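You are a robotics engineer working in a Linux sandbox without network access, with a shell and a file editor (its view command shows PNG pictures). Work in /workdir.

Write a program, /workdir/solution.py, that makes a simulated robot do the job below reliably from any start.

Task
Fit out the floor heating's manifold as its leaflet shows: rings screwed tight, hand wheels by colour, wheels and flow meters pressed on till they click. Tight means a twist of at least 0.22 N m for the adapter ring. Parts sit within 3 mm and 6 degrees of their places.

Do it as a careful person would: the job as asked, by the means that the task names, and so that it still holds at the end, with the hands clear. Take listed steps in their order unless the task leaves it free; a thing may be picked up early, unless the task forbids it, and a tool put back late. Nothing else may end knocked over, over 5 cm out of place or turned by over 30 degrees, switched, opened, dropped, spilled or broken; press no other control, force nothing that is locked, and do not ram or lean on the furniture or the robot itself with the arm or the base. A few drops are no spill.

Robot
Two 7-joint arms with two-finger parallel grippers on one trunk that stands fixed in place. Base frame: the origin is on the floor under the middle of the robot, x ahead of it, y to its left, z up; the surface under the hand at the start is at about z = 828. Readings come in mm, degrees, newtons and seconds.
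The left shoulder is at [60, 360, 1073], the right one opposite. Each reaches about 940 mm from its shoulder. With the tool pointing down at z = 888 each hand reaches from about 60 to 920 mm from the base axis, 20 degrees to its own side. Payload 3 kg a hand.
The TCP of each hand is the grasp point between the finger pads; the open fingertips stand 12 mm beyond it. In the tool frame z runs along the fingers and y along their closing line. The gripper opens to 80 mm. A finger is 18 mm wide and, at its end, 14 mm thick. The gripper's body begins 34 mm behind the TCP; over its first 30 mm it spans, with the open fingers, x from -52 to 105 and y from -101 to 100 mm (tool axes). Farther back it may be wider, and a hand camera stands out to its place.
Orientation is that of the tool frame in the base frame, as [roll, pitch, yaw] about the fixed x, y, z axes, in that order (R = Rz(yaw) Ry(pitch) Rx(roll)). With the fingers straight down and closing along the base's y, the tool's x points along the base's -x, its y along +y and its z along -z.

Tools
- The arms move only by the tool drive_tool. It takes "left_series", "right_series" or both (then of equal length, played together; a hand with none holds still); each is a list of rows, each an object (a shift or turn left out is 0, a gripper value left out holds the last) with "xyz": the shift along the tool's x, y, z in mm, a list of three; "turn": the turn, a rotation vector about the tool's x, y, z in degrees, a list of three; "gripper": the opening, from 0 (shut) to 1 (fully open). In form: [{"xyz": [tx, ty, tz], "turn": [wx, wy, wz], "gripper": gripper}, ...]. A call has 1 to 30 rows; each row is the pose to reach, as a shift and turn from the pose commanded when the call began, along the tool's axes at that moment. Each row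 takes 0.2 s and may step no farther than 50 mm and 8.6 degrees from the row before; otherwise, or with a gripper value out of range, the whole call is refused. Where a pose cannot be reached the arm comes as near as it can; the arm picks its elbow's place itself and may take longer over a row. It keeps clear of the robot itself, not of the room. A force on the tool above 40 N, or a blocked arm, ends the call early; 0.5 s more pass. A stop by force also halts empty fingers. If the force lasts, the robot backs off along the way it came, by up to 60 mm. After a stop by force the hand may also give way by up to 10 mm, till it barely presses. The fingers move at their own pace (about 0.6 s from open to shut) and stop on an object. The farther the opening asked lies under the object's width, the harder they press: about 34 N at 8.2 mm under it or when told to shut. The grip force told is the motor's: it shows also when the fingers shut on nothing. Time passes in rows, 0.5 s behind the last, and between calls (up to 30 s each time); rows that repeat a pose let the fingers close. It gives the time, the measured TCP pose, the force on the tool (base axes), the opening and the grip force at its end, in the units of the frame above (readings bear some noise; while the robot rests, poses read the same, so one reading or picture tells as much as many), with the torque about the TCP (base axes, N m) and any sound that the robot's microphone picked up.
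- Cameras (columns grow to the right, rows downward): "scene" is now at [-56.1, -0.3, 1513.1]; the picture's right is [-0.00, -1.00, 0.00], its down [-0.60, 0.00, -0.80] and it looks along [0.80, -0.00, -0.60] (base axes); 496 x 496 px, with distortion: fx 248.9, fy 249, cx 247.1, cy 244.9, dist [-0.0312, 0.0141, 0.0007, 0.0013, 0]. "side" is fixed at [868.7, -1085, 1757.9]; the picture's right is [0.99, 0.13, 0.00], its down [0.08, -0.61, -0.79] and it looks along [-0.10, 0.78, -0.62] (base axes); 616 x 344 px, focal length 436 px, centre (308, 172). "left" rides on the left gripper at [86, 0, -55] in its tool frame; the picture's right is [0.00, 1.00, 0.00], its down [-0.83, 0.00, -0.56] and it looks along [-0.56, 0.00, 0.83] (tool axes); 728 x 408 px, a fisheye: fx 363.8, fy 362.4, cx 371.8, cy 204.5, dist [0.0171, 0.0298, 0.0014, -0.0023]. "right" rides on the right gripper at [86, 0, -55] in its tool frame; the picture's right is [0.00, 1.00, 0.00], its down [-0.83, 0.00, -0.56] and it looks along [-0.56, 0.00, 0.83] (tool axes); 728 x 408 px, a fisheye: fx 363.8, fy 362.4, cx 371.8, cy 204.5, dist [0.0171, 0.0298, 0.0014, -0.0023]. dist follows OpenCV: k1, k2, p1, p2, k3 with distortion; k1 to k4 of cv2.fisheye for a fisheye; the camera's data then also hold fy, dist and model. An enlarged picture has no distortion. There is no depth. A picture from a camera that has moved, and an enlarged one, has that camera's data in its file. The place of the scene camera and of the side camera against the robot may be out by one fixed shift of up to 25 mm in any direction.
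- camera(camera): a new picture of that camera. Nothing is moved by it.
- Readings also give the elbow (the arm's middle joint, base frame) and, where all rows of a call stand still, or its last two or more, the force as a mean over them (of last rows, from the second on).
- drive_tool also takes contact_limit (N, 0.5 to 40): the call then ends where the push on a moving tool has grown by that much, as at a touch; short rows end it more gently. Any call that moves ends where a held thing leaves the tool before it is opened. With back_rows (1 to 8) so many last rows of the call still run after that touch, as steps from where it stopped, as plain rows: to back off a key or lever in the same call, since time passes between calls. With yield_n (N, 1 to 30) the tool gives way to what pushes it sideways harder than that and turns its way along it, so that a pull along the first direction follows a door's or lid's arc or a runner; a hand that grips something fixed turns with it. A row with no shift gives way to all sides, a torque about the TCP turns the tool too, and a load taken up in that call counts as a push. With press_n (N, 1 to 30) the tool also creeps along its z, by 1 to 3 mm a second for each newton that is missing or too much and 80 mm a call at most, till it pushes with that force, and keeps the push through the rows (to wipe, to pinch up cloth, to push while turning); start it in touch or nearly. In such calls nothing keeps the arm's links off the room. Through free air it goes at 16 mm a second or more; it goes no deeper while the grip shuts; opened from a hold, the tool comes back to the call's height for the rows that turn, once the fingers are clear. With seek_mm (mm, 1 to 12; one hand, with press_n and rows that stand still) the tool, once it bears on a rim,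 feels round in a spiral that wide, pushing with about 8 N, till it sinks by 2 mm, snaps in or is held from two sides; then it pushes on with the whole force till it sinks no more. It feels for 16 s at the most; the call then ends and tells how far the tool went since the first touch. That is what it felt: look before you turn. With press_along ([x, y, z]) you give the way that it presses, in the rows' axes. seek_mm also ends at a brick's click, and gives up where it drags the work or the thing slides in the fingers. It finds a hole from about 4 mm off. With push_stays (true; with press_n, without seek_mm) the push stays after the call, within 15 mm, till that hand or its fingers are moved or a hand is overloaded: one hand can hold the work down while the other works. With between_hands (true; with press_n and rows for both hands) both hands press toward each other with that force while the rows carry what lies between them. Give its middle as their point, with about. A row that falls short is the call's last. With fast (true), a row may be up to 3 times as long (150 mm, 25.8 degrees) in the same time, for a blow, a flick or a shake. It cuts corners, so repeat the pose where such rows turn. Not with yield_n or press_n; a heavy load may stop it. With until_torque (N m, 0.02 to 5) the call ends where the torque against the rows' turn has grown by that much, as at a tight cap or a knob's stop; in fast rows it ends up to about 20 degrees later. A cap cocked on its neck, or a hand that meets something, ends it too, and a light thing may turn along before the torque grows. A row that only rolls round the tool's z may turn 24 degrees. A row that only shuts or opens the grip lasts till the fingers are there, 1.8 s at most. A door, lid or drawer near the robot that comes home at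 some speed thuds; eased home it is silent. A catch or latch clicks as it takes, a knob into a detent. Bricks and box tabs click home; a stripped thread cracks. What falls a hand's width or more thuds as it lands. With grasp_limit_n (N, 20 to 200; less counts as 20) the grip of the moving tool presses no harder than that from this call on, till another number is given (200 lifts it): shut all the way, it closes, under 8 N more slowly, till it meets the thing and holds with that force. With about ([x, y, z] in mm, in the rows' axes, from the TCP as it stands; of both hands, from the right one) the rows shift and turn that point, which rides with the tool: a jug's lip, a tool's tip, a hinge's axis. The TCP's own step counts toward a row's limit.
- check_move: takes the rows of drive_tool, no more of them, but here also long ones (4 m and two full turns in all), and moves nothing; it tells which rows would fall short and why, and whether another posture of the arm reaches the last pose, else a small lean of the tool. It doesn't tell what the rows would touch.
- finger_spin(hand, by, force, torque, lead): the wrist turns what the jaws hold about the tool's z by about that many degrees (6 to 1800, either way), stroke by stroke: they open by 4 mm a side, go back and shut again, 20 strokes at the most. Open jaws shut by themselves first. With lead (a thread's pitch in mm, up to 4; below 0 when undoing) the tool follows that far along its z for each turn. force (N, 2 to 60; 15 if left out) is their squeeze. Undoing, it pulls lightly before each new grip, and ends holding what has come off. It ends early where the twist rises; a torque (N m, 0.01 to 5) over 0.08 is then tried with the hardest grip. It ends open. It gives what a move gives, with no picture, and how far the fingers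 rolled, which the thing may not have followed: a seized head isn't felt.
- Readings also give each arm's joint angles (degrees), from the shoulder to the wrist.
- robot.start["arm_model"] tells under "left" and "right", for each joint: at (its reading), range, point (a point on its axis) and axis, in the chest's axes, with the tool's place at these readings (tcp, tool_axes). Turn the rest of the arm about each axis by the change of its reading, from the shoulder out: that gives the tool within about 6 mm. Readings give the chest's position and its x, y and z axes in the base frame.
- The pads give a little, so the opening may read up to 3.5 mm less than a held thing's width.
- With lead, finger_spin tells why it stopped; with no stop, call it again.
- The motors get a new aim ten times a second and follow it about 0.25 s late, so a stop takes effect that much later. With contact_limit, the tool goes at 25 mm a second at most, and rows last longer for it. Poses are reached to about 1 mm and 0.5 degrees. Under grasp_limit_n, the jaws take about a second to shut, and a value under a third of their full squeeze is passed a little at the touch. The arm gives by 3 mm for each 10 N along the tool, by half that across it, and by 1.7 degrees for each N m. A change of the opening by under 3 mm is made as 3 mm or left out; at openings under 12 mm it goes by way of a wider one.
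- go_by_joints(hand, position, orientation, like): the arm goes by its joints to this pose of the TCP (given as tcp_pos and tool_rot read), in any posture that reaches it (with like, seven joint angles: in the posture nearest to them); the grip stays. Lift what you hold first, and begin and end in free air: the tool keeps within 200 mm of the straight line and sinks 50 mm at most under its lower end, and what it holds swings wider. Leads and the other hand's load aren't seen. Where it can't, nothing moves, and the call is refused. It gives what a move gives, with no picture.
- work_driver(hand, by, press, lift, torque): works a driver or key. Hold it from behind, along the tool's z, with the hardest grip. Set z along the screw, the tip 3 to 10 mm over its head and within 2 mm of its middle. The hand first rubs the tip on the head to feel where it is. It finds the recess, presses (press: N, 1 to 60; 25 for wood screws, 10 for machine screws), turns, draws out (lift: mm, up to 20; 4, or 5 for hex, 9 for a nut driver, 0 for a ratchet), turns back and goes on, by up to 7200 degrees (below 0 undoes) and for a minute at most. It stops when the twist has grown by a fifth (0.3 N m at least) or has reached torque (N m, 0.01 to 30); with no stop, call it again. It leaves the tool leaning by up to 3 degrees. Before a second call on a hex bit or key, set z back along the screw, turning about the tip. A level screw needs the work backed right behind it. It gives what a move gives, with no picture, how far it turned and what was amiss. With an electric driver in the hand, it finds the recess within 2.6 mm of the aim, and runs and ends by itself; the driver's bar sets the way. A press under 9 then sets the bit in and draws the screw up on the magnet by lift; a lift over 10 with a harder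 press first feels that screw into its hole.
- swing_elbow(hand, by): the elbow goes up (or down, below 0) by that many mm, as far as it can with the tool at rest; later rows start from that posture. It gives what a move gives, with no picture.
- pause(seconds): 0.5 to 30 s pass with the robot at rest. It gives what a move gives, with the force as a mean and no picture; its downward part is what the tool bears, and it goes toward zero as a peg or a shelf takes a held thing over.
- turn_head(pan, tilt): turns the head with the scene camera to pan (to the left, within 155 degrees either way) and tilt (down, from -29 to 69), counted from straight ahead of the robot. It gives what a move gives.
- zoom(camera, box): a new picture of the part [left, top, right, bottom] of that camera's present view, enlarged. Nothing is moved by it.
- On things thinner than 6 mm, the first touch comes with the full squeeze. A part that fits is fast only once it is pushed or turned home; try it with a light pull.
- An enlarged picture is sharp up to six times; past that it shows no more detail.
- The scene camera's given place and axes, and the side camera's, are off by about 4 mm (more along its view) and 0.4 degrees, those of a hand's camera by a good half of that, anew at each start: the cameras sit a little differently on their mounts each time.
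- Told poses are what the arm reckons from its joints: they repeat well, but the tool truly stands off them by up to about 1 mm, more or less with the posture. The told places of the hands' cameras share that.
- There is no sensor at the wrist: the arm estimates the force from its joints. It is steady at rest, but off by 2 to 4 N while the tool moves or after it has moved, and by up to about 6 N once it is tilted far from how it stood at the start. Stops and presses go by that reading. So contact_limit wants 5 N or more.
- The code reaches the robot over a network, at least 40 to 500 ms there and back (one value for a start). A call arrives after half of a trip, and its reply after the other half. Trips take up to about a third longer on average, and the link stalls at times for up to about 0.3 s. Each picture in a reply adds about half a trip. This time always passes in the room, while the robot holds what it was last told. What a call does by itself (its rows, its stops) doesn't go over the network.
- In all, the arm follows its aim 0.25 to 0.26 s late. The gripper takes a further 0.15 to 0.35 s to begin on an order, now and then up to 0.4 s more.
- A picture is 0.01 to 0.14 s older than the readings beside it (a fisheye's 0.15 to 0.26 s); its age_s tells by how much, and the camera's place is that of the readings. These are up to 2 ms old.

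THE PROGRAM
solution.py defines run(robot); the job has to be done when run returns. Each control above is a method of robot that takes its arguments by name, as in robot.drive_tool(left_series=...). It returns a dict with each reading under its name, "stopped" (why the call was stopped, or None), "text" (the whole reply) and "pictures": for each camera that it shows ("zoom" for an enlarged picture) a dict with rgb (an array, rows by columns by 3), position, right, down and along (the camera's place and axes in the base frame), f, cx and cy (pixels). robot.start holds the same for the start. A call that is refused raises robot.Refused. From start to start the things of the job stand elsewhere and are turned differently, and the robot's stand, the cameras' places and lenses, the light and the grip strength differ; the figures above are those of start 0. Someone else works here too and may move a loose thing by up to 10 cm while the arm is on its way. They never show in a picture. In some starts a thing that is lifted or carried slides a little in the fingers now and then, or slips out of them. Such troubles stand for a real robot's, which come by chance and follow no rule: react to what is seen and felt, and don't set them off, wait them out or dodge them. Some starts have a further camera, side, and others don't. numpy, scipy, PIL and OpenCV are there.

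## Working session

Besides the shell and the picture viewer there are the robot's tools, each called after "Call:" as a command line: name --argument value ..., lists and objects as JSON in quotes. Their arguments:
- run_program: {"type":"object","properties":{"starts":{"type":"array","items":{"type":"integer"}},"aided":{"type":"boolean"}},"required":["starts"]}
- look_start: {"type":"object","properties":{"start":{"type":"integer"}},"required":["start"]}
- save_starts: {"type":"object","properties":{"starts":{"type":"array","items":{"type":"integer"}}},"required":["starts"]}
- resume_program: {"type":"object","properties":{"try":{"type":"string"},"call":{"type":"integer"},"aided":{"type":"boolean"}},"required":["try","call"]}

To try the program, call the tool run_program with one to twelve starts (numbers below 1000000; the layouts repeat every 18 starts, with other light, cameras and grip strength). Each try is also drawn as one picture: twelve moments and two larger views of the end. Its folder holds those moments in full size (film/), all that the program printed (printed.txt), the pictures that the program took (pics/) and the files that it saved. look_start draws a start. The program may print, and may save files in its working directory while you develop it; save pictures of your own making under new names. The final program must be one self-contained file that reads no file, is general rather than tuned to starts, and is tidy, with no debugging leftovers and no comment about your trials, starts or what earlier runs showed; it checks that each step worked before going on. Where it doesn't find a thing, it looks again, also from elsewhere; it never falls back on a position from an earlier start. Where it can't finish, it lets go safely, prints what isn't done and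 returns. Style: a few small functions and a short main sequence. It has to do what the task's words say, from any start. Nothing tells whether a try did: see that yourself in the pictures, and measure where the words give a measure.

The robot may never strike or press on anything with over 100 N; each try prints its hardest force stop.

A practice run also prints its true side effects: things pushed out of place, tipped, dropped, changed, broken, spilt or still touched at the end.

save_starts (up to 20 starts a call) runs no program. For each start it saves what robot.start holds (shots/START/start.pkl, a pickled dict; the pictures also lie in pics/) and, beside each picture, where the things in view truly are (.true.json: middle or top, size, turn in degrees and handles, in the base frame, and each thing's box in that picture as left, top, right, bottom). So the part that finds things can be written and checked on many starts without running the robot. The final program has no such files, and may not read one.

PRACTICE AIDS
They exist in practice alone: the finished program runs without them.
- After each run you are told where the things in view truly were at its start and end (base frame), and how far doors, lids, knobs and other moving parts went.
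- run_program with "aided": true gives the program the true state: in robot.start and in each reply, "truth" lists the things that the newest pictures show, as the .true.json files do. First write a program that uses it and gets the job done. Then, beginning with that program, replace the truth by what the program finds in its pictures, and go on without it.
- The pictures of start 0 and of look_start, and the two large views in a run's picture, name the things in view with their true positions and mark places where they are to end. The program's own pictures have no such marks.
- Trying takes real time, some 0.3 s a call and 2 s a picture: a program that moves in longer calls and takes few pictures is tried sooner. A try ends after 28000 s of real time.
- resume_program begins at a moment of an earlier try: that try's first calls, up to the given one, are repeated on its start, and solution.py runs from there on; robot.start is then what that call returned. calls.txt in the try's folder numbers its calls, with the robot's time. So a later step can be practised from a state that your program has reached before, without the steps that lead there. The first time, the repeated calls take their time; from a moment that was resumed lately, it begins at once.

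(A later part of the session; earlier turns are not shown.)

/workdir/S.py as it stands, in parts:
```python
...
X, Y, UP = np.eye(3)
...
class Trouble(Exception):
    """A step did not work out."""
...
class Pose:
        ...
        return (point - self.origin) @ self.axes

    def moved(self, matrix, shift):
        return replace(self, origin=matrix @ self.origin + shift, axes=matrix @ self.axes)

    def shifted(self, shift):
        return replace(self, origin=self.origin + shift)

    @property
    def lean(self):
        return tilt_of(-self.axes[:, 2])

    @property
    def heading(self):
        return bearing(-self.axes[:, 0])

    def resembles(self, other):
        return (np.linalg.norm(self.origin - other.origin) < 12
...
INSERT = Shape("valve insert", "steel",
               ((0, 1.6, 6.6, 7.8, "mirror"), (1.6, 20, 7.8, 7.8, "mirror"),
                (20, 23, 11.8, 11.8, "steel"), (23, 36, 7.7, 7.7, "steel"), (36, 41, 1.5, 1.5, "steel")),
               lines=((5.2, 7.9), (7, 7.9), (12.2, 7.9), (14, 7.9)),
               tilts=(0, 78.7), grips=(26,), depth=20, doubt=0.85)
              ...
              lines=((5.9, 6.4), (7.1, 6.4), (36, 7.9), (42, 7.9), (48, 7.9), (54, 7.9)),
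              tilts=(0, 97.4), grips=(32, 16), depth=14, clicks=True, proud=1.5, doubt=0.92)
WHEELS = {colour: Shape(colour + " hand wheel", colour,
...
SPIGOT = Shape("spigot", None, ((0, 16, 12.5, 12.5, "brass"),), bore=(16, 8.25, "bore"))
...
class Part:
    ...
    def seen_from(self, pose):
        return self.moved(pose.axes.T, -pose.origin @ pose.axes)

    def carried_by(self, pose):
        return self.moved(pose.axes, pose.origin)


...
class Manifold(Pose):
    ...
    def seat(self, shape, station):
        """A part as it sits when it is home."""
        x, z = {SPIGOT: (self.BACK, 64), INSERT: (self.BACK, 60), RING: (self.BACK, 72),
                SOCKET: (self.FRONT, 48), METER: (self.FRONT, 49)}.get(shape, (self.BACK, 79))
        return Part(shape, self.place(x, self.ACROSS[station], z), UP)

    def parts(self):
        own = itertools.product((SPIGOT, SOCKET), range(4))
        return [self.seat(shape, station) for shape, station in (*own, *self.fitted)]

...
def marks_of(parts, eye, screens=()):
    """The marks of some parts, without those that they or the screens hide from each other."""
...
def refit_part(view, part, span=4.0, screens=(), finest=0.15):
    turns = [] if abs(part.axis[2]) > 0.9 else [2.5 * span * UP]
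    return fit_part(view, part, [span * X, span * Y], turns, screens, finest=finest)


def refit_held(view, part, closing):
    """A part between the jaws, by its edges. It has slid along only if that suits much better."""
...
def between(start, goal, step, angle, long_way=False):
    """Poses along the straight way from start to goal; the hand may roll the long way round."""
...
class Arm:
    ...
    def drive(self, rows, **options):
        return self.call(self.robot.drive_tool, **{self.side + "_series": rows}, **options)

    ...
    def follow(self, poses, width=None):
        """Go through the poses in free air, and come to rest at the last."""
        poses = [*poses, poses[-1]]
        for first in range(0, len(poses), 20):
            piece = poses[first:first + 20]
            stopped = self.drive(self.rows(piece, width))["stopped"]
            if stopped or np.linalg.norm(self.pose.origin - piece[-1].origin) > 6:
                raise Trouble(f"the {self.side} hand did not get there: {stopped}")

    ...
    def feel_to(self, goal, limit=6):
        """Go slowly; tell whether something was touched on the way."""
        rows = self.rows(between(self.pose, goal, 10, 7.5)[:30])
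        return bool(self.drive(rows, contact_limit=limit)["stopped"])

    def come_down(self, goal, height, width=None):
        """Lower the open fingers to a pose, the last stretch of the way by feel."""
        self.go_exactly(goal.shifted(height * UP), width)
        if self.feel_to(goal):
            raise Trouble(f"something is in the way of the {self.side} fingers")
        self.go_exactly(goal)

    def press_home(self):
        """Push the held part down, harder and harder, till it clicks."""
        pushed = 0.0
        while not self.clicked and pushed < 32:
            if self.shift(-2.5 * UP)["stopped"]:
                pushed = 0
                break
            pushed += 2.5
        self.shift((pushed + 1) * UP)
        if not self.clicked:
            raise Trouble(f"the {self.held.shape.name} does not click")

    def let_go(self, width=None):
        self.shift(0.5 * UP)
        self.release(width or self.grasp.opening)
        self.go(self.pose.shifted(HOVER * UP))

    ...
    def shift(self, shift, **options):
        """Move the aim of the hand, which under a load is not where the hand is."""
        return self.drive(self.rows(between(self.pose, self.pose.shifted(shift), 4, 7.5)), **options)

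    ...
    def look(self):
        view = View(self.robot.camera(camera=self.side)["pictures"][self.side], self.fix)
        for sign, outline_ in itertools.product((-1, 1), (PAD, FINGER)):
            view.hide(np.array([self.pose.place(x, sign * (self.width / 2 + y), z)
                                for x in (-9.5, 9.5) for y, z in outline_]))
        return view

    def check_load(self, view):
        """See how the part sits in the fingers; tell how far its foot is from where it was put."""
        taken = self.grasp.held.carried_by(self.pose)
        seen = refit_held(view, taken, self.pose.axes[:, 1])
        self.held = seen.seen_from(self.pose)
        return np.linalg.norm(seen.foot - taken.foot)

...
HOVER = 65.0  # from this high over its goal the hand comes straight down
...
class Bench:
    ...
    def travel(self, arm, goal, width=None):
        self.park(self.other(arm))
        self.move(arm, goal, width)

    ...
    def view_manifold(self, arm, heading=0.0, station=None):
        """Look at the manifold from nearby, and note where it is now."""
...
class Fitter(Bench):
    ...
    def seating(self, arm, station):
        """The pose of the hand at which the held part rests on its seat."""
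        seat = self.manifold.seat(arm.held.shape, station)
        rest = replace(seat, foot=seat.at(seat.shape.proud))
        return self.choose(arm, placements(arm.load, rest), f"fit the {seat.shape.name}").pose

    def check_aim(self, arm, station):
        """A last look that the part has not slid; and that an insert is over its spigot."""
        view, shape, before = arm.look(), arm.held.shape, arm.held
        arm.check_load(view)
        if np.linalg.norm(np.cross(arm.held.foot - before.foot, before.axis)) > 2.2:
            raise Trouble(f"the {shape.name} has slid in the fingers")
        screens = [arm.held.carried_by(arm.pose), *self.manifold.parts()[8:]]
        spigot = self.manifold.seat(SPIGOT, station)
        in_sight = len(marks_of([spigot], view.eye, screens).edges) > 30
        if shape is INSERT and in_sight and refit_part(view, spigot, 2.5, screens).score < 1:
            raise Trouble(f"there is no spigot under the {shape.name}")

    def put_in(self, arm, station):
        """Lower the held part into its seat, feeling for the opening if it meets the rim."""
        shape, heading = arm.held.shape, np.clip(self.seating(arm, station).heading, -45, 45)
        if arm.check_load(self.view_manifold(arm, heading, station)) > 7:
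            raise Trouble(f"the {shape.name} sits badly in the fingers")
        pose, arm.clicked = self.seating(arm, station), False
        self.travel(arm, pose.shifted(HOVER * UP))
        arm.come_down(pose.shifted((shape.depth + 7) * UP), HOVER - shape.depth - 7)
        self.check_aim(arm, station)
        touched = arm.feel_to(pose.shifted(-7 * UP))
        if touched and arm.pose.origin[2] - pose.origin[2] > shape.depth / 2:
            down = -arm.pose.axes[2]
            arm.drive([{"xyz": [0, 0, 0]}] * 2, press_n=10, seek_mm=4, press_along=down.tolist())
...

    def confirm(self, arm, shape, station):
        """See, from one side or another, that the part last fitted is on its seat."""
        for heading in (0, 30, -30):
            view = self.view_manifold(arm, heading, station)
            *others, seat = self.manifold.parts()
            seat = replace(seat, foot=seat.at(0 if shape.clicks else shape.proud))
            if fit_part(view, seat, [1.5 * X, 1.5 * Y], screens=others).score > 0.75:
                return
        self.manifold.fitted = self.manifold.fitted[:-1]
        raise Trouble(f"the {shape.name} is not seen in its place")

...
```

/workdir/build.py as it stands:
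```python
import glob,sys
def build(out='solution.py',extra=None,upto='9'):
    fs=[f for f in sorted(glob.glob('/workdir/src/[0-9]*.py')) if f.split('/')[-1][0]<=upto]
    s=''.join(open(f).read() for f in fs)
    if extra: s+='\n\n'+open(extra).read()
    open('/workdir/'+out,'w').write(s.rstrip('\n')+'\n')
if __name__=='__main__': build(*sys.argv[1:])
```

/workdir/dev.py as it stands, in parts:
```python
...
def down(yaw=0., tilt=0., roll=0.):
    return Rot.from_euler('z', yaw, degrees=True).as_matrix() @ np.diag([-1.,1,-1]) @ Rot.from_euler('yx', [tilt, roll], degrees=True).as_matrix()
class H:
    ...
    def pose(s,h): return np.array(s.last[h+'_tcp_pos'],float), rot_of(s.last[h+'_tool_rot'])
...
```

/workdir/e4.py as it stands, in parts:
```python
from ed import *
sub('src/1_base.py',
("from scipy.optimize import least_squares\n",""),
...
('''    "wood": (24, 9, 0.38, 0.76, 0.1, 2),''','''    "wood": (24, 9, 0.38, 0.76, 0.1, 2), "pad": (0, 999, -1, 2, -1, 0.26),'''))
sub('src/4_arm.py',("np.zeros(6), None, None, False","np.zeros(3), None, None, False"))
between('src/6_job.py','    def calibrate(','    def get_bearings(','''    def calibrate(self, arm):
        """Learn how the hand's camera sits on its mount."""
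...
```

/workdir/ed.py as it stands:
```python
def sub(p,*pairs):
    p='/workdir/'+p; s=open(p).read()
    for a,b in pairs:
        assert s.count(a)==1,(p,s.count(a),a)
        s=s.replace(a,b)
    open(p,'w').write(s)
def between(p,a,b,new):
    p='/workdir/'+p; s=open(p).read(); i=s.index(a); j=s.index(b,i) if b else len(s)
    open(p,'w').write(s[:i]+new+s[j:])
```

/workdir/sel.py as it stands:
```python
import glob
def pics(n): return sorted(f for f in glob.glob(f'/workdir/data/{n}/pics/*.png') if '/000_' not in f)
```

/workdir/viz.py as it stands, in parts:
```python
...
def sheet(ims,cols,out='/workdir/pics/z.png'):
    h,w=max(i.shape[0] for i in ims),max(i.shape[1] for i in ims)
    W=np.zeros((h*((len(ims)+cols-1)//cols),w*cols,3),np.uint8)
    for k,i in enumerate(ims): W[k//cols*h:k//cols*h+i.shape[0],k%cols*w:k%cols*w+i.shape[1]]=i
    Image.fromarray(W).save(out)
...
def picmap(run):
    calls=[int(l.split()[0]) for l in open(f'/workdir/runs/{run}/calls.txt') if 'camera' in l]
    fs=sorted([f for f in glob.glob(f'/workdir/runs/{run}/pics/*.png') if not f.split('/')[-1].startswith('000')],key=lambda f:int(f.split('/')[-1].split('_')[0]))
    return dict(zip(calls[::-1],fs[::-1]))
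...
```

```bash
cd /workdir && awk '/fit flow meter 0/{f=1} f{print; c++} c>45{exit}' runs/035_start68/log.txt | cut -c1-230; grep -h -B3 -A3 "seek\|felt" runs/035*/log.txt | cut -c1-330 | head -60
```

```text
[ 645 1070] fit flow meter 0
[ 653 1081]   inspect <flow meter [ 854.3 -404.8  847.9] t97 b-164 s1.61> <flow meter [ 856.1 -489.4  847.9] t97 b-160 s1.61> <flow meter [ 744.4 -449.3  847.9] t97 b-168 s1.50>
[ 653 1081]   survey flo[ 750. -510.]t0:1.61 flo[ 854. -405.]t97:1.61 flo[ 856. -489.]t97:1.61 flo[ 744. -449.]t97:1.50
[ 653 1081]   pick right <opt 0.2 at [ 749.6 -510.3  876. ] h-12 lean0 span16+16>
[ 655 1084]     see/pick d[-1.  -1.1  0. ] turn 0.0 s1.70
[ 659 1090]     feel_to False miss [-0.6 -0.3  0.4] F[ 1.1 -0.4 -0.2]
[ 663 1095]     set_jaws 0 w15.6 F[-0.1 -0.4  0.1]
[ 664 1096]   put_in right 0
[ 664 1096]     choose fit the flow meter <opt 0.0 at [732.2  27.  922.5] h20 lean0 span16+10>
[ 666 1100]     view_manifold <[767.  -67.1 828. ] y-1.9 s1.73>
[ 666 1100]     see/held d[ 0.2  0.1 -0.3] foot[ 0.9  0.3 -0.2] turn -1.5 s0.31
[ 666 1100]     choose fit the flow meter <opt 0.4 at [734.1  26.9 922.9] h-30 lean1 span16+10>
[ 671 1109]     feel_to False miss [-0.3 -0.2 -1. ] F[ 0.1 -0.4 -0.9]
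[ 675 1112]     see/held d[ 0.4 -0.2  0.5] foot[ 0.2 -0.1  0.5] turn 0.4 s0.21
[ 676 1114]     feel_to True miss [-0.9  0.3  6.9] F[ 0.8 -0.3 -0.1]
[ 677 1115]   * drive_tool [733.5, 27.0, 922.7] [179.8, -1.7, 150.3] F [-0.2, 0.5, 3.7] M [-0.05, 0.02, -0.03] w 15.6 g 23.0 q4 57.3  []
[ 678 1116]   * drive_tool [733.5, 27.1, 922.6] [179.8, -1.7, 150.3] F [-0.6, 0.2, 6.3] M [-0.07, 0.01, -0.03] w 15.6 g 22.9 q4 57.4  []
[ 679 1116]   * drive_tool [733.7, 27.2, 922.4] [179.7, -1.7, 150.3] F [-1.6, -0.4, 9.4] M [-0.08, 0.03, -0.03] w 15.6 g 23.3 q4 57.4  []
[ 680 1117]   * drive_tool [734.1, 27.4, 922.1] [179.7, -1.7, 150.3] F [-2.8, -1.2, 14.0] M [-0.06, 0.09, -0.03] w 15.6 g 22.7 q4 57.2  []
[ 681 1118]   * drive_tool [733.0, 27.8, 921.2] [179.8, -1.5, 150.4] F [-6.8, -2.0, 16.5] M [-0.17, 0.01, 0.02] w 15.6 g 23.0 q4 57.4  ['heard: snap']
[ 682 1119]   * drive_tool [733.0, 27.8, 921.2] [179.9, -1.7, 150.4] F [-0.5, 3.7, -3.0] M [-0.1, -0.29, 0.01] w 15.6 g 23.0 q4 57.5  []
[ 682 1119]   press_home [733.   27.8 921.2] F[-0.5  3.7 -3. ]
[ 684 1122]   set_jaws 32 w31.7 F[ 0.2 -0.9 -0.7]
[ 687 1126]   view_manifold <[766.7 -67.7 828. ] y-1.6 s1.85>
[ 687 1126]   see/confirm d[-0.3 -0.2  0. ] turn 0.0 s1.80
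[ 687 1126] -- done step 19
[ 687 1126] fit flow meter 1
[ 695 1137]   inspect <flow meter [ 854.8 -404.5  847.9] t97 b-164 s1.64> <flow meter [ 856.1 -490.   847.9] t97 b-160 s1.61> <flow meter [ 744.5 -448.8  847.9] t97 b-168 s1.50>
[ 695 1137]   survey flo[ 855. -404.]t97:1.64 flo[ 856. -490.]t97:1.61 flo[ 744. -449.]t97:1.50
[ 695 1137]   pick right <opt 8.3 at [ 697.9 -458.6  850.1] h-168 lean52 span16+16>
[ 698 1145]     see/pick d[1.  1.7 0. ] turn 0.6 s1.39
[ 701 1150]     feel_to False miss [-0.6  0.4 -0.1] F[-0.3 -1.4 -0.2]
[ 705 1154]     set_jaws 0 w15.0 F[ 0.3 -2.4 -0.3]
[ 706 1156]   put_in right 1
[ 706 1156]     choose fit the flow meter <opt 2.4 at [723.6 -38.6 925.3] h20 lean45 span16+10>
[ 709 1164]     view_manifold <[766.3 -67.4 828. ] y-1.9 s1.57>
[ 709 1164]     see/held d[1.3 0.5 0.2] foot[ 1.7  0.6 -0.2] turn -1.1 s0.31
[ 709 1164]     choose fit the flow meter <opt 2.3 at [722.7 -38.3 924.4] h20 lean44 span16+10>
[ 712 1170]     feel_to False miss [ 0.2 -0.3  0.5] F[ 0.4 -0.9 -1. ]
[ 716 1173]     see/held d[0.8 0.3 1. ] foot[0.7 0.3 1. ] turn 0.2 s0.38
[ 717 1175]     feel_to True miss [-0.   0.  20.9] F[ 0.7 -0.5 -1. ]
[ 718 1178]     * drive_tool [724.3, -36.9, 924.0] [179.7, 45.1, -159.9] F [0.6, -1.4, 1.7] M [0.11, 0.01, 0.11] w 14.7 g 23.0 q4 111.2 stopped in row 2 (right hand): it sank and bears again, or is held from two sides; the command
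[ 719 1179]   * drive_tool [724.3, -36.9, 923.8] [179.7, 45.2, -159.9] F [0.5, -1.8, 5.5] M [0.08, 0.0, 0.09] w 14.7 g 23.1 q4 111.2  []
[ 720 1179]   * drive_tool [724.4, -36.7, 923.7] [179.6, 45.4, -159.9] F [-0.1, -2.1, 8.7] M [0.08, 0.0, 0.1] w 14.7 g 22.5 q4 111.2  []
[ 721 1180]   * drive_tool [724.4, -36.3, 923.5] [179.6, 45.6, -160.0] F [-0.7, -1.8, 11.4] M [0.13, -0.01, 0.12] w 14.7 g 23.3 q4 111.2  []
[ 722 1181]   * drive_tool [724.6, -36.2, 923.1] [179.6, 45.7, -160.0] F [-1.3, -2.6, 14.5] M [0.11, -0.04, 0.1] w 15.0 g 23.3 q4 111.1  []
```

```bash
cd /workdir && sed -n 285,395p runs/035_start66/log.txt | cut -c1-210
```

```text
[ 531  872]     see/held d[-0.3 -0.2 -3.3] foot[-0.5 -0.4 -3.3] turn 0.6 s0.68
[ 532  874]     feel_to True miss [ 0.1 -0.1  6.9] F[ 0.  -0.4  1.4]
[ 533  875]   * drive_tool [789.0, -41.6, 941.5] [-180.0, 12.4, -140.1] F [-0.3, -0.6, 5.4] M [-0.02, 0.11, 0.14] w 41.2 g 26.7 q4 70.0  []
[ 534  875]   * drive_tool [789.3, -41.5, 941.4] [-180.0, 12.4, -140.1] F [-1.1, -1.0, 8.3] M [-0.04, 0.13, 0.13] w 41.2 g 26.8 q4 69.9  []
[ 535  876]   * drive_tool [789.3, -41.5, 941.3] [-180.0, 12.4, -140.1] F [-2.5, -1.6, 11.3] M [-0.04, 0.18, 0.14] w 41.2 g 27.2 q4 69.9  []
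[ 536  877]   * drive_tool [788.8, -41.5, 940.2] [-179.8, 12.4, -140.0] F [-4.6, -3.4, 12.8] M [0.04, -0.01, 0.04] w 41.2 g 26.7 q4 70.1  ['heard: snap']
[ 537  878]   * drive_tool [788.8, -41.5, 940.2] [180.0, 12.1, -140.0] F [0.0, -1.2, -3.6] M [0.06, -0.17, 0.05] w 41.2 g 26.8 q4 69.8  []
[ 537  878]   press_home [788.8 -41.5 940.2] F[ 0.  -1.2 -3.6]
[ 539  882]   set_jaws 58 w57.1 F[ 0.6 -1.1  0.3]
[ 542  886]   view_manifold <[748.4  -7.8 828. ] y-3.7 s1.88>
[ 542  886]   see/confirm d[-0.5  0.1  0. ] turn 0.0 s1.87
[ 542  886] -- done step 17
[ 542  886] fit blue hand wheel 3
[ 544  889]   inspect 
[ 544  889]   survey flo[ 740. -390.]t0:1.74 blu[ 808. -249.]t0:1.91 flo[ 707. -444.]t0:1.67 flo[ 763. -450.]t0:1.41 flo[ 848. -443.]t97:1.36
[ 544  889]   pick right <opt 0.1 at [ 808.2 -249.3  861. ] h-0 lean0 span42+16>
[ 546  892]     see/pick d[0.8 0.2 0. ] turn 0.0 s1.96
[ 548  896]     feel_to False miss [-0.4  0.2 -0.4] F[0.6 0.5 0.7]
[ 552  900]     set_jaws 0 w41.2 F[ 0.6 -0.2 -0.2]
[ 553  902]   put_in right 3
[ 553  902]     choose fit the blue hand wheel <opt 0.1 at [ 784.4 -103.3  937.2] h40 lean0 span42+10>
[ 555  904]     view_manifold <[748.3  -7.5 828. ] y-3.9 s1.16>
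[ 555  904]     see/held d[0.1 0.1 0. ] foot[0.2 0.2 0. ] turn -0.2 s0.40
[ 555  904]     choose fit the blue hand wheel <opt 0.0 at [ 783.8 -103.1  937.2] h30 lean0 span42+10>
[ 560  912]     feel_to False miss [ 1.  -0.5 -0.6] F[ 0.5 -0.4  0.6]
[ 564  915]     see/held d[ 1.   0.6 -6. ] foot[ 0.7  0.4 -6. ] turn 0.8 s0.60
[ 565  916]     feel_to True miss [ 0.5  0.1 11.9] F[ 0.6 -1.8  1.6]
[ 566  921]     * drive_tool [783.3, -104.3, 942.5] [179.9, 0.8, -150.6] F [0.4, -0.3, 0.5] M [-0.07, -0.12, 0.07] w 40.9 g 25.9 q4 64.6 stopped in row 2 (right hand): it sank and bears again, or is held from t
[ 566  921]     TROUBLE the blue hand wheel does not find its seat 
[ 567  922] fit blue hand wheel 3
[ 567  922]   put_in right 3
[ 567  922]     choose fit the blue hand wheel <opt 0.1 at [ 783.1 -104.1  943.2] h50 lean1 span42+10>
[ 569  924]     view_manifold <[748.2  -7.6 828. ] y-3.9 s1.16>
[ 569  924]     see/held d[ 0.4  0.5 -6.2] foot[ 0.2  0.3 -6.2] turn 0.8 s0.68
[ 569  924]     choose fit the blue hand wheel <opt 0.1 at [ 783.3 -104.   943.4] h50 lean1 span42+10>
[ 574  932]     feel_to False miss [-0.2  0.5 -0.3] F[0.4 0.7 1.1]
[ 578  935]     see/held d[ 0.5  0.7 -5.9] foot[ 0.3  0.5 -5.9] turn 0.8 s0.61
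[ 579  937]     feel_to True miss [-0.2  0.1  5.8] F[ 0.  -0.7  1.4]
[ 580  938]   * drive_tool [783.2, -103.9, 942.0] [-179.7, 0.9, -130.3] F [-0.8, -1.1, 5.5] M [0.02, 0.02, 0.18] w 40.9 g 26.0 q4 64.9  []
[ 581  938]   * drive_tool [783.5, -103.9, 941.9] [-179.7, 1.0, -130.3] F [-1.0, -1.3, 8.0] M [0.01, 0.04, 0.18] w 40.9 g 25.9 q4 64.7  []
[ 582  939]   * drive_tool [783.7, -103.9, 942.3] [-179.7, 1.0, -130.3] F [-2.2, -1.9, 11.3] M [0.02, 0.1, 0.16] w 40.9 g 26.2 q4 64.6  []
[ 583  940]   * drive_tool [783.5, -103.9, 940.9] [-179.8, 1.1, -130.3] F [0.1, -2.0, 14.8] M [0.15, 0.32, 0.1] w 40.9 g 25.9 q4 65.0  ['heard: snap']
[ 584  941]   * drive_tool [783.6, -103.9, 940.9] [-179.8, 1.0, -130.3] F [0.6, -0.8, -2.4] M [0.23, 0.02, 0.08] w 40.9 g 26.1 q4 64.9  []
[ 584  941]   press_home [ 783.6 -103.9  940.9] F[ 0.6 -0.8 -2.4]
[ 586  944]   set_jaws 58 w58.0 F[ 0.6 -0.7  0.9]
[ 589  948]   view_manifold <[748.1  -8.  828. ] y-3.9 s1.87>
[ 589  948]   see/confirm d[-0.6  0.3  0. ] turn 0.0 s1.91
[ 589  948] -- done step 18
[ 589  948] fit flow meter 0
[ 593  954]   inspect <flow meter [ 847.8 -443.6  847.9] t97 b95 s1.39>
[ 593  954]   survey flo[ 740. -390.]t0:1.71 flo[ 707. -444.]t0:1.63 flo[ 763. -450.]t0:1.45 flo[ 848. -444.]t97:1.39
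[ 593  954]   pick right <opt 0.4 at [ 739.8 -389.9  877.6] h-0 lean12 span16+16>
[ 595  959]     see/pick d[-0.3  0.3  0. ] turn 0.0 s1.77
[ 599  966]     feel_to False miss [-0.2  0.6  0.3] F[ 0.4 -1.   1.4]
[ 603  970]     set_jaws 0 w16.1 F[ 0.4 -0.8  0.4]
[ 604  971]   put_in right 0
[ 604  971]     choose fit the flow meter <opt 0.2 at [718.3  87.3 924.1] h20 lean12 span16+10>
[ 606  975]     view_manifold <[748.4  -8.2 828. ] y-3.9 s1.75>
[ 606  975]     see/held d[0.5 0.2 0.2] foot[-0.6 -0.2  0.3] turn 2.0 s0.45
[ 606  975]     choose fit the flow meter <opt 0.2 at [717.7  86.7 923.8] h20 lean14 span16+10>
[ 611  982]     feel_to False miss [-0.2  0.2  0.4] F[-0.2 -1.1  0.8]
[ 615  985]     see/held d[0.4 0.2 0.8] foot[-0.1 -0.   0.7] turn 1.0 s0.46
[ 616  987]     feel_to True miss [-0.4 -0.4 17.6] F[-0.3 -0.8  0.7]
[ 617 1005]     * drive_tool [715.5, 86.3, 922.9] [-180.0, 15.0, -160.5] F [11.5, -3.2, 7.6] M [0.09, -0.16, 0.1] w 15.8 g 27.0 q4 75.0  ['the right tool went since the first touch: [-1.8, -0.1, -0.9]']
[ 618 1005]   * drive_tool [715.5, 86.4, 922.8] [-180.0, 15.0, -160.5] F [10.4, -3.8, 10.2] M [0.08, -0.12, 0.08] w 15.8 g 26.8 q4 75.0  []
[ 619 1006]   * drive_tool [715.4, 86.5, 922.6] [180.0, 15.0, -160.6] F [9.5, -4.5, 13.1] M [0.06, -0.12, 0.1] w 15.8 g 27.3 q4 75.0  []
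[ 620 1007]   * drive_tool [716.5, 86.7, 921.3] [-180.0, 14.8, -160.6] F [11.8, -4.8, 15.5] M [-0.21, -0.02, 0.15] w 15.8 g 27.3 q4 74.4  ['heard: snap']
[ 621 1008]   * drive_tool [715.4, 86.4, 921.5] [179.9, 14.6, -160.5] F [15.1, -0.8, 1.9] M [0.08, -0.05, 0.23] w 15.8 g 26.7 q4 74.7  []
[ 621 1008]   press_home [715.4  86.4 921.5] F[15.1 -0.8  1.9]
[ 623 1011]   set_jaws 32 w31.6 F[ 0.7 -0.5  0.4]
[ 624 1012]   TROUBLE the right hand did not get there: None clock: 1011.8 | left_tcp_pos: [430.5, 420.6, 1128.7] | left_tool_rot: [180.0, 0.0, 179.9] | left_force: [0.0, 0.4, 0.2] | left_moment: [0.09, -0.1, 0
[ 625 1013] fit flow meter 0
[ 627 1016]   view_manifold <[746.8  -7.3 828. ] y-3.3 s1.90>
[ 627 1016]   see/confirm d[-0.5 -0.2  0. ] turn 0.0 s1.83
[ 627 1016] -- done step 19
[ 627 1016] fit flow meter 1
[ 631 1022]   inspect <flow meter [ 848.8 -442.9  847.9] t97 b93 s1.39>
[ 631 1022]   survey flo[ 707. -444.]t0:1.65 flo[ 763. -449.]t0:1.44 flo[ 849. -443.]t97:1.39
[ 631 1022]   pick right <opt 0.2 at [ 706.6 -443.6  876. ] h-0 lean0 span16+16>
[ 633 1027]     see/pick d[-0.2 -0.6  0. ] turn 0.0 s1.75
[ 637 1033]     feel_to False miss [ 0.3 -0.   0. ] F[0.5 0.1 0.9]
[ 639 1035]     set_jaws 0 w16.1 F[0.6 0.1 0.7]
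[ 640 1036]   put_in right 1
[ 640 1036]     choose fit the flow meter <opt 0.0 at [712.4  25.7 922.5] h20 lean0 span16+10>
[ 642 1040]     view_manifold <[747.   -7.9 828. ] y-3.2 s1.70>
[ 642 1040]     see/held d[ 10.4   4.  -12. ] foot[ 12.    4.6 -12. ] turn -3.0 s0.53
[ 642 1040]     TROUBLE the flow meter sits badly in the fingers 
[ 642 1040] fit flow meter 1
[ 642 1040]   put_in right 1
[ 642 1040]     choose fit the flow meter <opt 0.0 at [703.4  21.6 935.1] h20 lean3 span16+10>
[ 644 1042]     view_manifold <[746.5  -7.8 828. ] y-3.2 s1.66>
[ 644 1042]     see/held d[1.1 0.4 1. ] foot[1.5 0.6 1.1] turn -0.9 s0.38
[ 644 1042]     choose fit the flow meter <opt 0.0 at [711.   24.8 921.8] h20 lean1 span16+10>
[ 649 1050]     feel_to False miss [ 0.2 -0.2 -0.1] F[ 0.5 -0.9  1.1]
[ 651 1051]     see/held d[  3.3   1.4 -17.1] foot[  2.7   1.2 -17.1] turn 1.2 s0.49
[ 652 1053]     feel_to True miss [0.4 0.3 7.5] F[ 0.5 -1.4  2.3]
[ 653 1054]   * drive_tool [711.2, 25.0, 922.2] [-179.8, -0.4, -160.1] F [-1.3, -1.6, 5.7] M [0.06, -0.04, 0.03] w 16.1 g 26.6 q4 68.4  []
[ 654 1055]   * drive_tool [711.2, 25.1, 922.2] [-179.8, -0.2, -160.1] F [0.2, -1.6, 7.5] M [0.08, -0.06, 0.03] w 16.1 g 26.9 q4 68.7  []
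[ 655 1055]   * drive_tool [711.3, 25.1, 922.1] [-179.8, -0.2, -160.1] F [-1.4, -2.7, 12.5] M [0.04, -0.02, 0.04] w 16.1 g 27.1 q4 68.7  []
[ 656 1056]   * drive_tool [711.5, 25.2, 922.1] [-179.8, -0.1, -160.1] F [-2.1, -3.2, 15.3] M [0.03, -0.01, 0.04] w 16.1 g 27.0 q4 68.6  []
[ 657 1057]   * drive_tool [711.7, 25.2, 922.0] [-179.8, -0.1, -160.1] F [-3.1, -3.9, 18.6] M [0.02, 0.03, 0.03] w 16.1 g 26.6 q4 68.6  []
[ 658 1058]   * drive_tool [711.8, 25.3, 921.9] [-179.8, 0.0, -160.1] F [-5.1, -4.9, 23.2] M [-0.02, 0.07, 0.03] w 16.1 g 26.6 q4 68.6  []
[ 659 1059]   * drive_tool [711.5, 24.7, 920.9] [-179.9, 0.3, -160.2] F [-4.3, -6.0, 23.7] M [0.14, 0.07, 0.04] w 16.1 g 27.0 q4 69.4  ['heard: snap']
[ 660 1060]   * drive_tool [711.4, 24.7, 920.8] [-179.9, -0.2, -160.1] F [5.5, 0.6, -3.2] M [0.19, -0.11, 0.05] w 16.1 g 27.4 q4 68.9  []
[ 660 1060]   press_home [711.4  24.7 920.8] F[ 5.5  0.6 -3.2]
[ 662 1063]   set_jaws 32 w31.9 F[ 1.2 -0.4  0.1]
[ 665 1067]   view_manifold <[746.8  -7.9 828. ] y-3.1 s1.90>
[ 665 1067]   see/confirm d[-0.6  0.1  0. ] turn 0.0 s1.83
[ 665 1067] -- done step 20
[ 665 1067] fit flow meter 2
[ 669 1073]   inspect <flow meter [ 847.1 -443.6  847.9] t97 b94 s1.38>
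```

```bash
cd /workdir && ls runs/035_start70 runs/035_start70/film; grep -n "TROUBLE\|survey\|inspect" runs/035_start70/log.txt | tail -22 | cut -c1-250
```

```text
runs/035_start70:
calls.txt
ck_125.pkl
ck_157.pkl
ck_24.pkl
ck_51.pkl
ck_80.pkl
film
film.png
log.txt
pics
printed.txt
solution.py

runs/035_start70/film:
00_0s.png
01_23s.png
02_50s.png
03_69s.png
04_87s.png
05_111s.png
06_135s.png
07_173s.png
08_205s.png
09_242s.png
10_301s.png
11_335s.png
112:[ 176  263]   survey ada[722. 434.]t0:2.08 ada[722. 370.]t0:2.05 ada[723. 306.]t0:2.02 ada[718. 511.]t0:1.96 val[783. 259.]t79:1.10
114:[ 176  263]     TROUBLE the left hand finds no room to push the valve insert free 
116:[ 181  271]   inspect <valve insert [783.2 259.1 835.7] t79 b-43 s0.86>
117:[ 181  271]   survey ada[723. 370.]t0:2.08 ada[722. 435.]t0:2.08 ada[723. 306.]t0:2.04 ada[717. 511.]t0:1.95 val[783. 259.]t79:0.86
119:[ 181  271]     TROUBLE the left hand finds no room to push the valve insert free 
121:[ 185  278]   inspect <valve insert [784.5 258.6 835.7] t79 b-44 s0.98>
122:[ 185  278]   survey ada[723. 435.]t0:2.10 ada[723. 370.]t0:2.09 ada[724. 306.]t0:2.01 ada[718. 512.]t0:1.95 val[785. 259.]t79:0.98
124:[ 185  278]     TROUBLE the left hand finds no room to push the valve insert free 
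126:[ 190  286]   inspect <valve insert [783.5 258.9 835.7] t79 b-45 s0.97>
127:[ 190  286]   survey ada[723. 370.]t0:2.09 ada[722. 435.]t0:2.07 ada[723. 306.]t0:1.99 ada[718. 512.]t0:1.90 val[783. 259.]t79:0.97
129:[ 190  286]     TROUBLE the left hand finds no room to push the valve insert free 
131:[ 195  294]   inspect <valve insert [783.9 259.6 835.7] t79 b-45 s0.92>
132:[ 195  294]   survey ada[722. 434.]t0:2.09 ada[723. 370.]t0:2.08 ada[723. 306.]t0:2.03 ada[717. 512.]t0:1.97 val[784. 260.]t79:0.92
134:[ 195  294]     TROUBLE the left hand finds no room to push the valve insert free 
136:[ 200  301]   inspect 
137:[ 204  308]   inspect 
138:[ 208  313]   inspect 
139:[ 212  318]   inspect 
140:[ 216  325]   inspect 
141:[ 220  330]   inspect 
142:[ 220  330]   survey ada[722. 434.]t0:2.09 ada[723. 370.]t0:2.08 ada[723. 306.]t0:2.00 ada[718. 511.]t0:1.94
143:[ 220  330]   TROUBLE no valve insert is to be found 
```

```bash
cd /workdir && sed -n 85,116p runs/035_start70/log.txt | cut -c1-220; python3 - <<'E'
from viz import *
m=picmap('035_start70'); print([k for k in sorted(m) if k>160])
ims=[np.array(Image.open(m[k]).convert('RGB')) for k in (174,176,179,181) if k in m]
sheet(ims,2)
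E
```

```text
[ 142  216]     see/held d[-0.7  0.1 -0.8] foot[-0.9  0.2 -0.7] turn 0.7 s0.68
[ 142  216]     choose fit the valve insert <opt 0.2 at [797.  107.9 928.5] h-10 lean13 span15+10>
[ 147  224]     feel_to False miss [ 0.2  0.4 -0.7] F[ 0.6 -1.5  1.6]
[ 151  226]     see/held d[-0.6  0.1 -0.8] foot[-1.3  0.2 -0.8] turn 1.9 s0.62
[ 151  226]     see/check_aim d[-0.1  1.5  0. ] turn 0.0 s1.89
[ 152  229]     feel_to True miss [0.5 0.2 6.7] F[-0.9 -0.9  1. ]
[ 154  231]   set_jaws 31 w31.1 F[-0.7 -0.9  0.9]
[ 157  234]   view_manifold <[751.   83.6 828. ] y-7.9 s1.84>
[ 157  234]   see/confirm d[ 0.  -0.1  0. ] turn 0.0 s1.29
[ 157  234] -- done step 5
[ 157  234] fit valve insert 0
[ 161  240]   inspect <valve insert [783.4 259.6 835.7] t79 b-43 s1.03>
[ 161  240]   survey ada[722. 435.]t0:2.11 ada[723. 370.]t0:2.09 ada[723. 306.]t0:2.01 ada[718. 512.]t0:1.97 val[783. 260.]t79:1.03
[ 161  240]   nudge left <valve insert [783.4 259.6 835.7] t79 b-43 s1.03>
[ 161  240]     TROUBLE the left hand finds no room to push the valve insert free 
[ 162  242] fit valve insert 0
[ 166  248]   inspect <valve insert [783.5 259.9 835.7] t79 b-44 s1.01>
[ 166  248]   survey ada[722. 370.]t0:2.09 ada[722. 434.]t0:2.08 ada[723. 306.]t0:2.06 ada[717. 511.]t0:1.96 val[783. 260.]t79:1.01
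[ 166  248]   nudge left <valve insert [783.5 259.9 835.7] t79 b-44 s1.01>
[ 166  248]     TROUBLE the left hand finds no room to push the valve insert free 
[ 167  250] fit valve insert 0
[ 171  255]   inspect <valve insert [783.3 259.8 835.7] t79 b-44 s1.06>
[ 171  255]   survey ada[723. 371.]t0:2.09 ada[722. 435.]t0:2.06 ada[723. 307.]t0:1.99 ada[717. 512.]t0:1.95 val[783. 260.]t79:1.06
[ 171  255]   nudge left <valve insert [783.3 259.8 835.7] t79 b-44 s1.06>
[ 171  255]     TROUBLE the left hand finds no room to push the valve insert free 
[ 172  257] fit valve insert 0
[ 176  263]   inspect <valve insert [783.4 258.7 835.7] t79 b-44 s1.10>
[ 176  263]   survey ada[722. 434.]t0:2.08 ada[722. 370.]t0:2.05 ada[723. 306.]t0:2.02 ada[718. 511.]t0:1.96 val[783. 259.]t79:1.10
[ 176  263]   nudge left <valve insert [783.4 258.7 835.7] t79 b-44 s1.10>
[ 176  263]     TROUBLE the left hand finds no room to push the valve insert free 
[ 177  266] fit valve insert 0
[ 181  271]   inspect <valve insert [783.2 259.1 835.7] t79 b-43 s0.86>
[161, 164, 166, 169, 171, 174, 176, 179, 181, 183, 185, 188, 190, 193, 195, 198, 200, 202, 204, 206, 208, 210, 212, 214, 216, 218, 220]
```

View /workdir/pics/z.png

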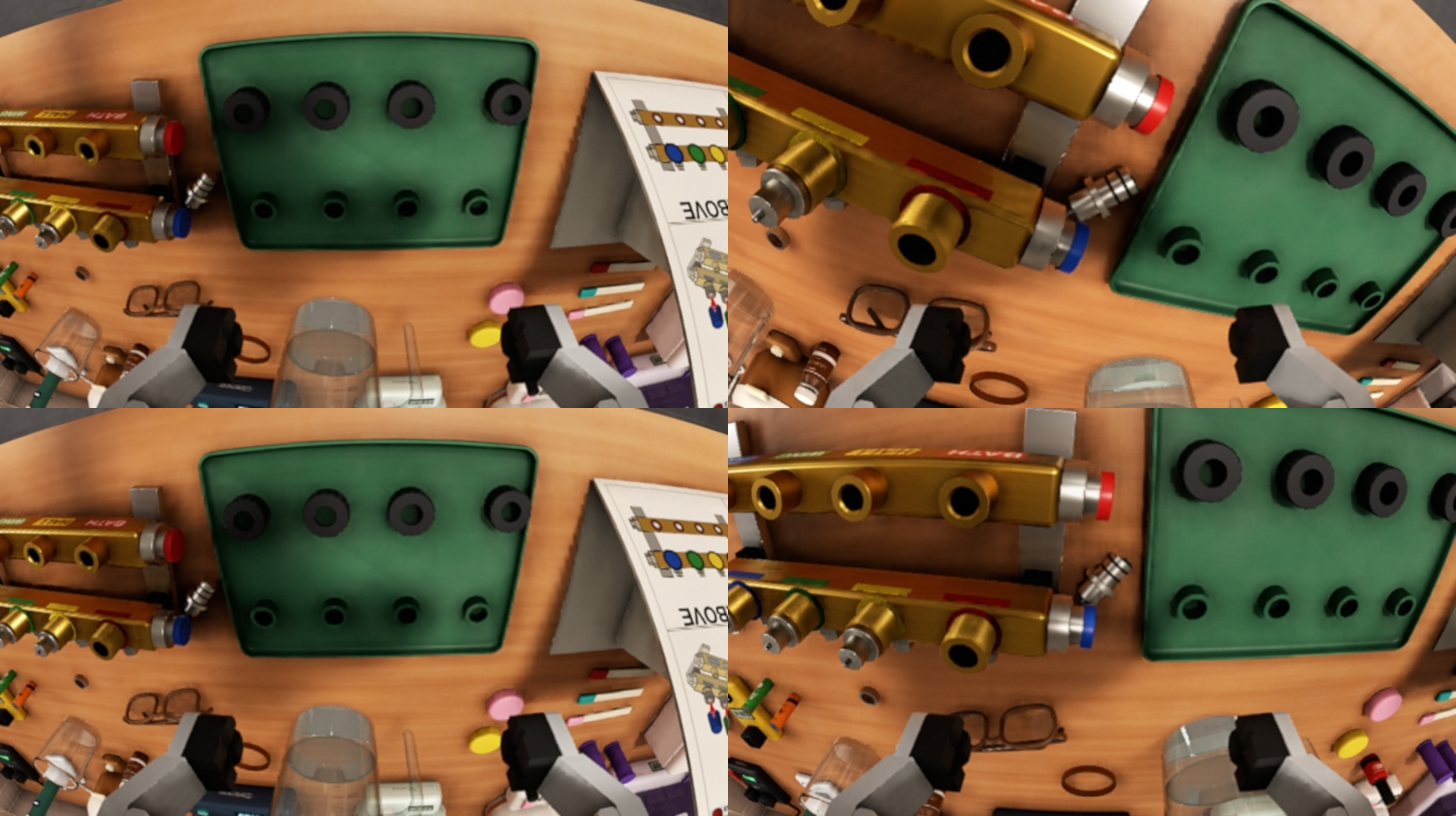

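```bash
cd /workdir && cat > e5.py <<'E'
from ed import *
sub('src/1_base.py',("proud=1.5, doubt=0.92)","proud=1.5, doubt=0.87)"))
sub('src/4_arm.py',("piece[-1].origin) > 6:","piece[-1].origin) > 10:"))
between('src/4_arm.py','    def press_home(self):','    def let_go','''    def feel_in(self, goal, leeway):
        """Lower the held part till it bears, feeling for the opening if it meets the rim."""
        def short():
            return self.pose.origin[2] - goal.origin[2] > leeway

        touched = self.feel_to(goal.shifted(-7 * UP))
        for seeking in ({}, {"seek_mm": 4}):
            if touched and short():
                self.drive([{"xyz": [0, 0, 0]}] * 5, press_n=10, **seeking,
                           press_along=(-self.pose.axes[2]).tolist())
        if not touched or short():
            raise Trouble(f"the {self.held.shape.name} does not find its seat")

    def press_home(self):
        """Push the held part down, harder and harder, till it clicks; then ease off."""
        aim = self.pose.origin[2]
        while not self.clicked and self.pose.origin[2] - aim < 32:
            if self.shift(-2.5 * UP)["stopped"]:
                aim = self.pose.origin[2]
                break
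            aim -= 2.5
        self.shift((self.pose.origin[2] - aim) * UP)
        if not self.clicked:
            raise Trouble(f"the {self.held.shape.name} does not click")

''')
between('src/4_arm.py','    def check_load(self, view):','    @property\n    def load','''    def check_load(self, view):
        """See how the part sits in the fingers."""
        taken = self.grasp.held.carried_by(self.pose)
        self.held = refit_held(view, taken, self.pose.axes[:, 1]).seen_from(self.pose)

''')
between('src/6_job.py','    def check_aim(self','    def confirm(self','''    def check_aim(self, arm, station):
        """A last look that the part is in line with its seat; tell how far it has slid down."""
        view, shape, before = arm.look(), arm.held.shape, arm.held
        arm.check_load(view)
        slide = before.foot - arm.held.foot
        if np.linalg.norm(np.cross(slide, before.axis)) > 2.2:
            raise Trouble(f"the {shape.name} has shifted in the fingers")
        screens = [arm.held.carried_by(arm.pose), *self.manifold.parts()[8:]]
        spigot = self.manifold.seat(SPIGOT, station)
        in_sight = len(marks_of([spigot], view.eye, screens).edges) > 30
        if shape is INSERT and in_sight and refit_part(view, spigot, 2.5, screens).score < 1:
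            raise Trouble(f"there is no spigot under the {shape.name}")
        return slide @ before.axis

    def put_in(self, arm, station):
        """Look at the manifold and the held part, and lower the part into its seat."""
        shape, heading = arm.held.shape, np.clip(self.seating(arm, station).heading, -45, 45)
        arm.check_load(self.view_manifold(arm, heading, station))
        pose, arm.clicked = self.seating(arm, station), False
        self.travel(arm, pose.shifted(HOVER * UP))
        arm.come_down(pose.shifted((shape.depth + 7) * UP), HOVER - shape.depth - 7)
        arm.feel_in(pose.shifted(self.check_aim(arm, station) * UP), shape.depth / 2)

''')
E
python3 e5.py && python3 build.py S.py && python3 -c "import S"
```

```text
(no output)
```

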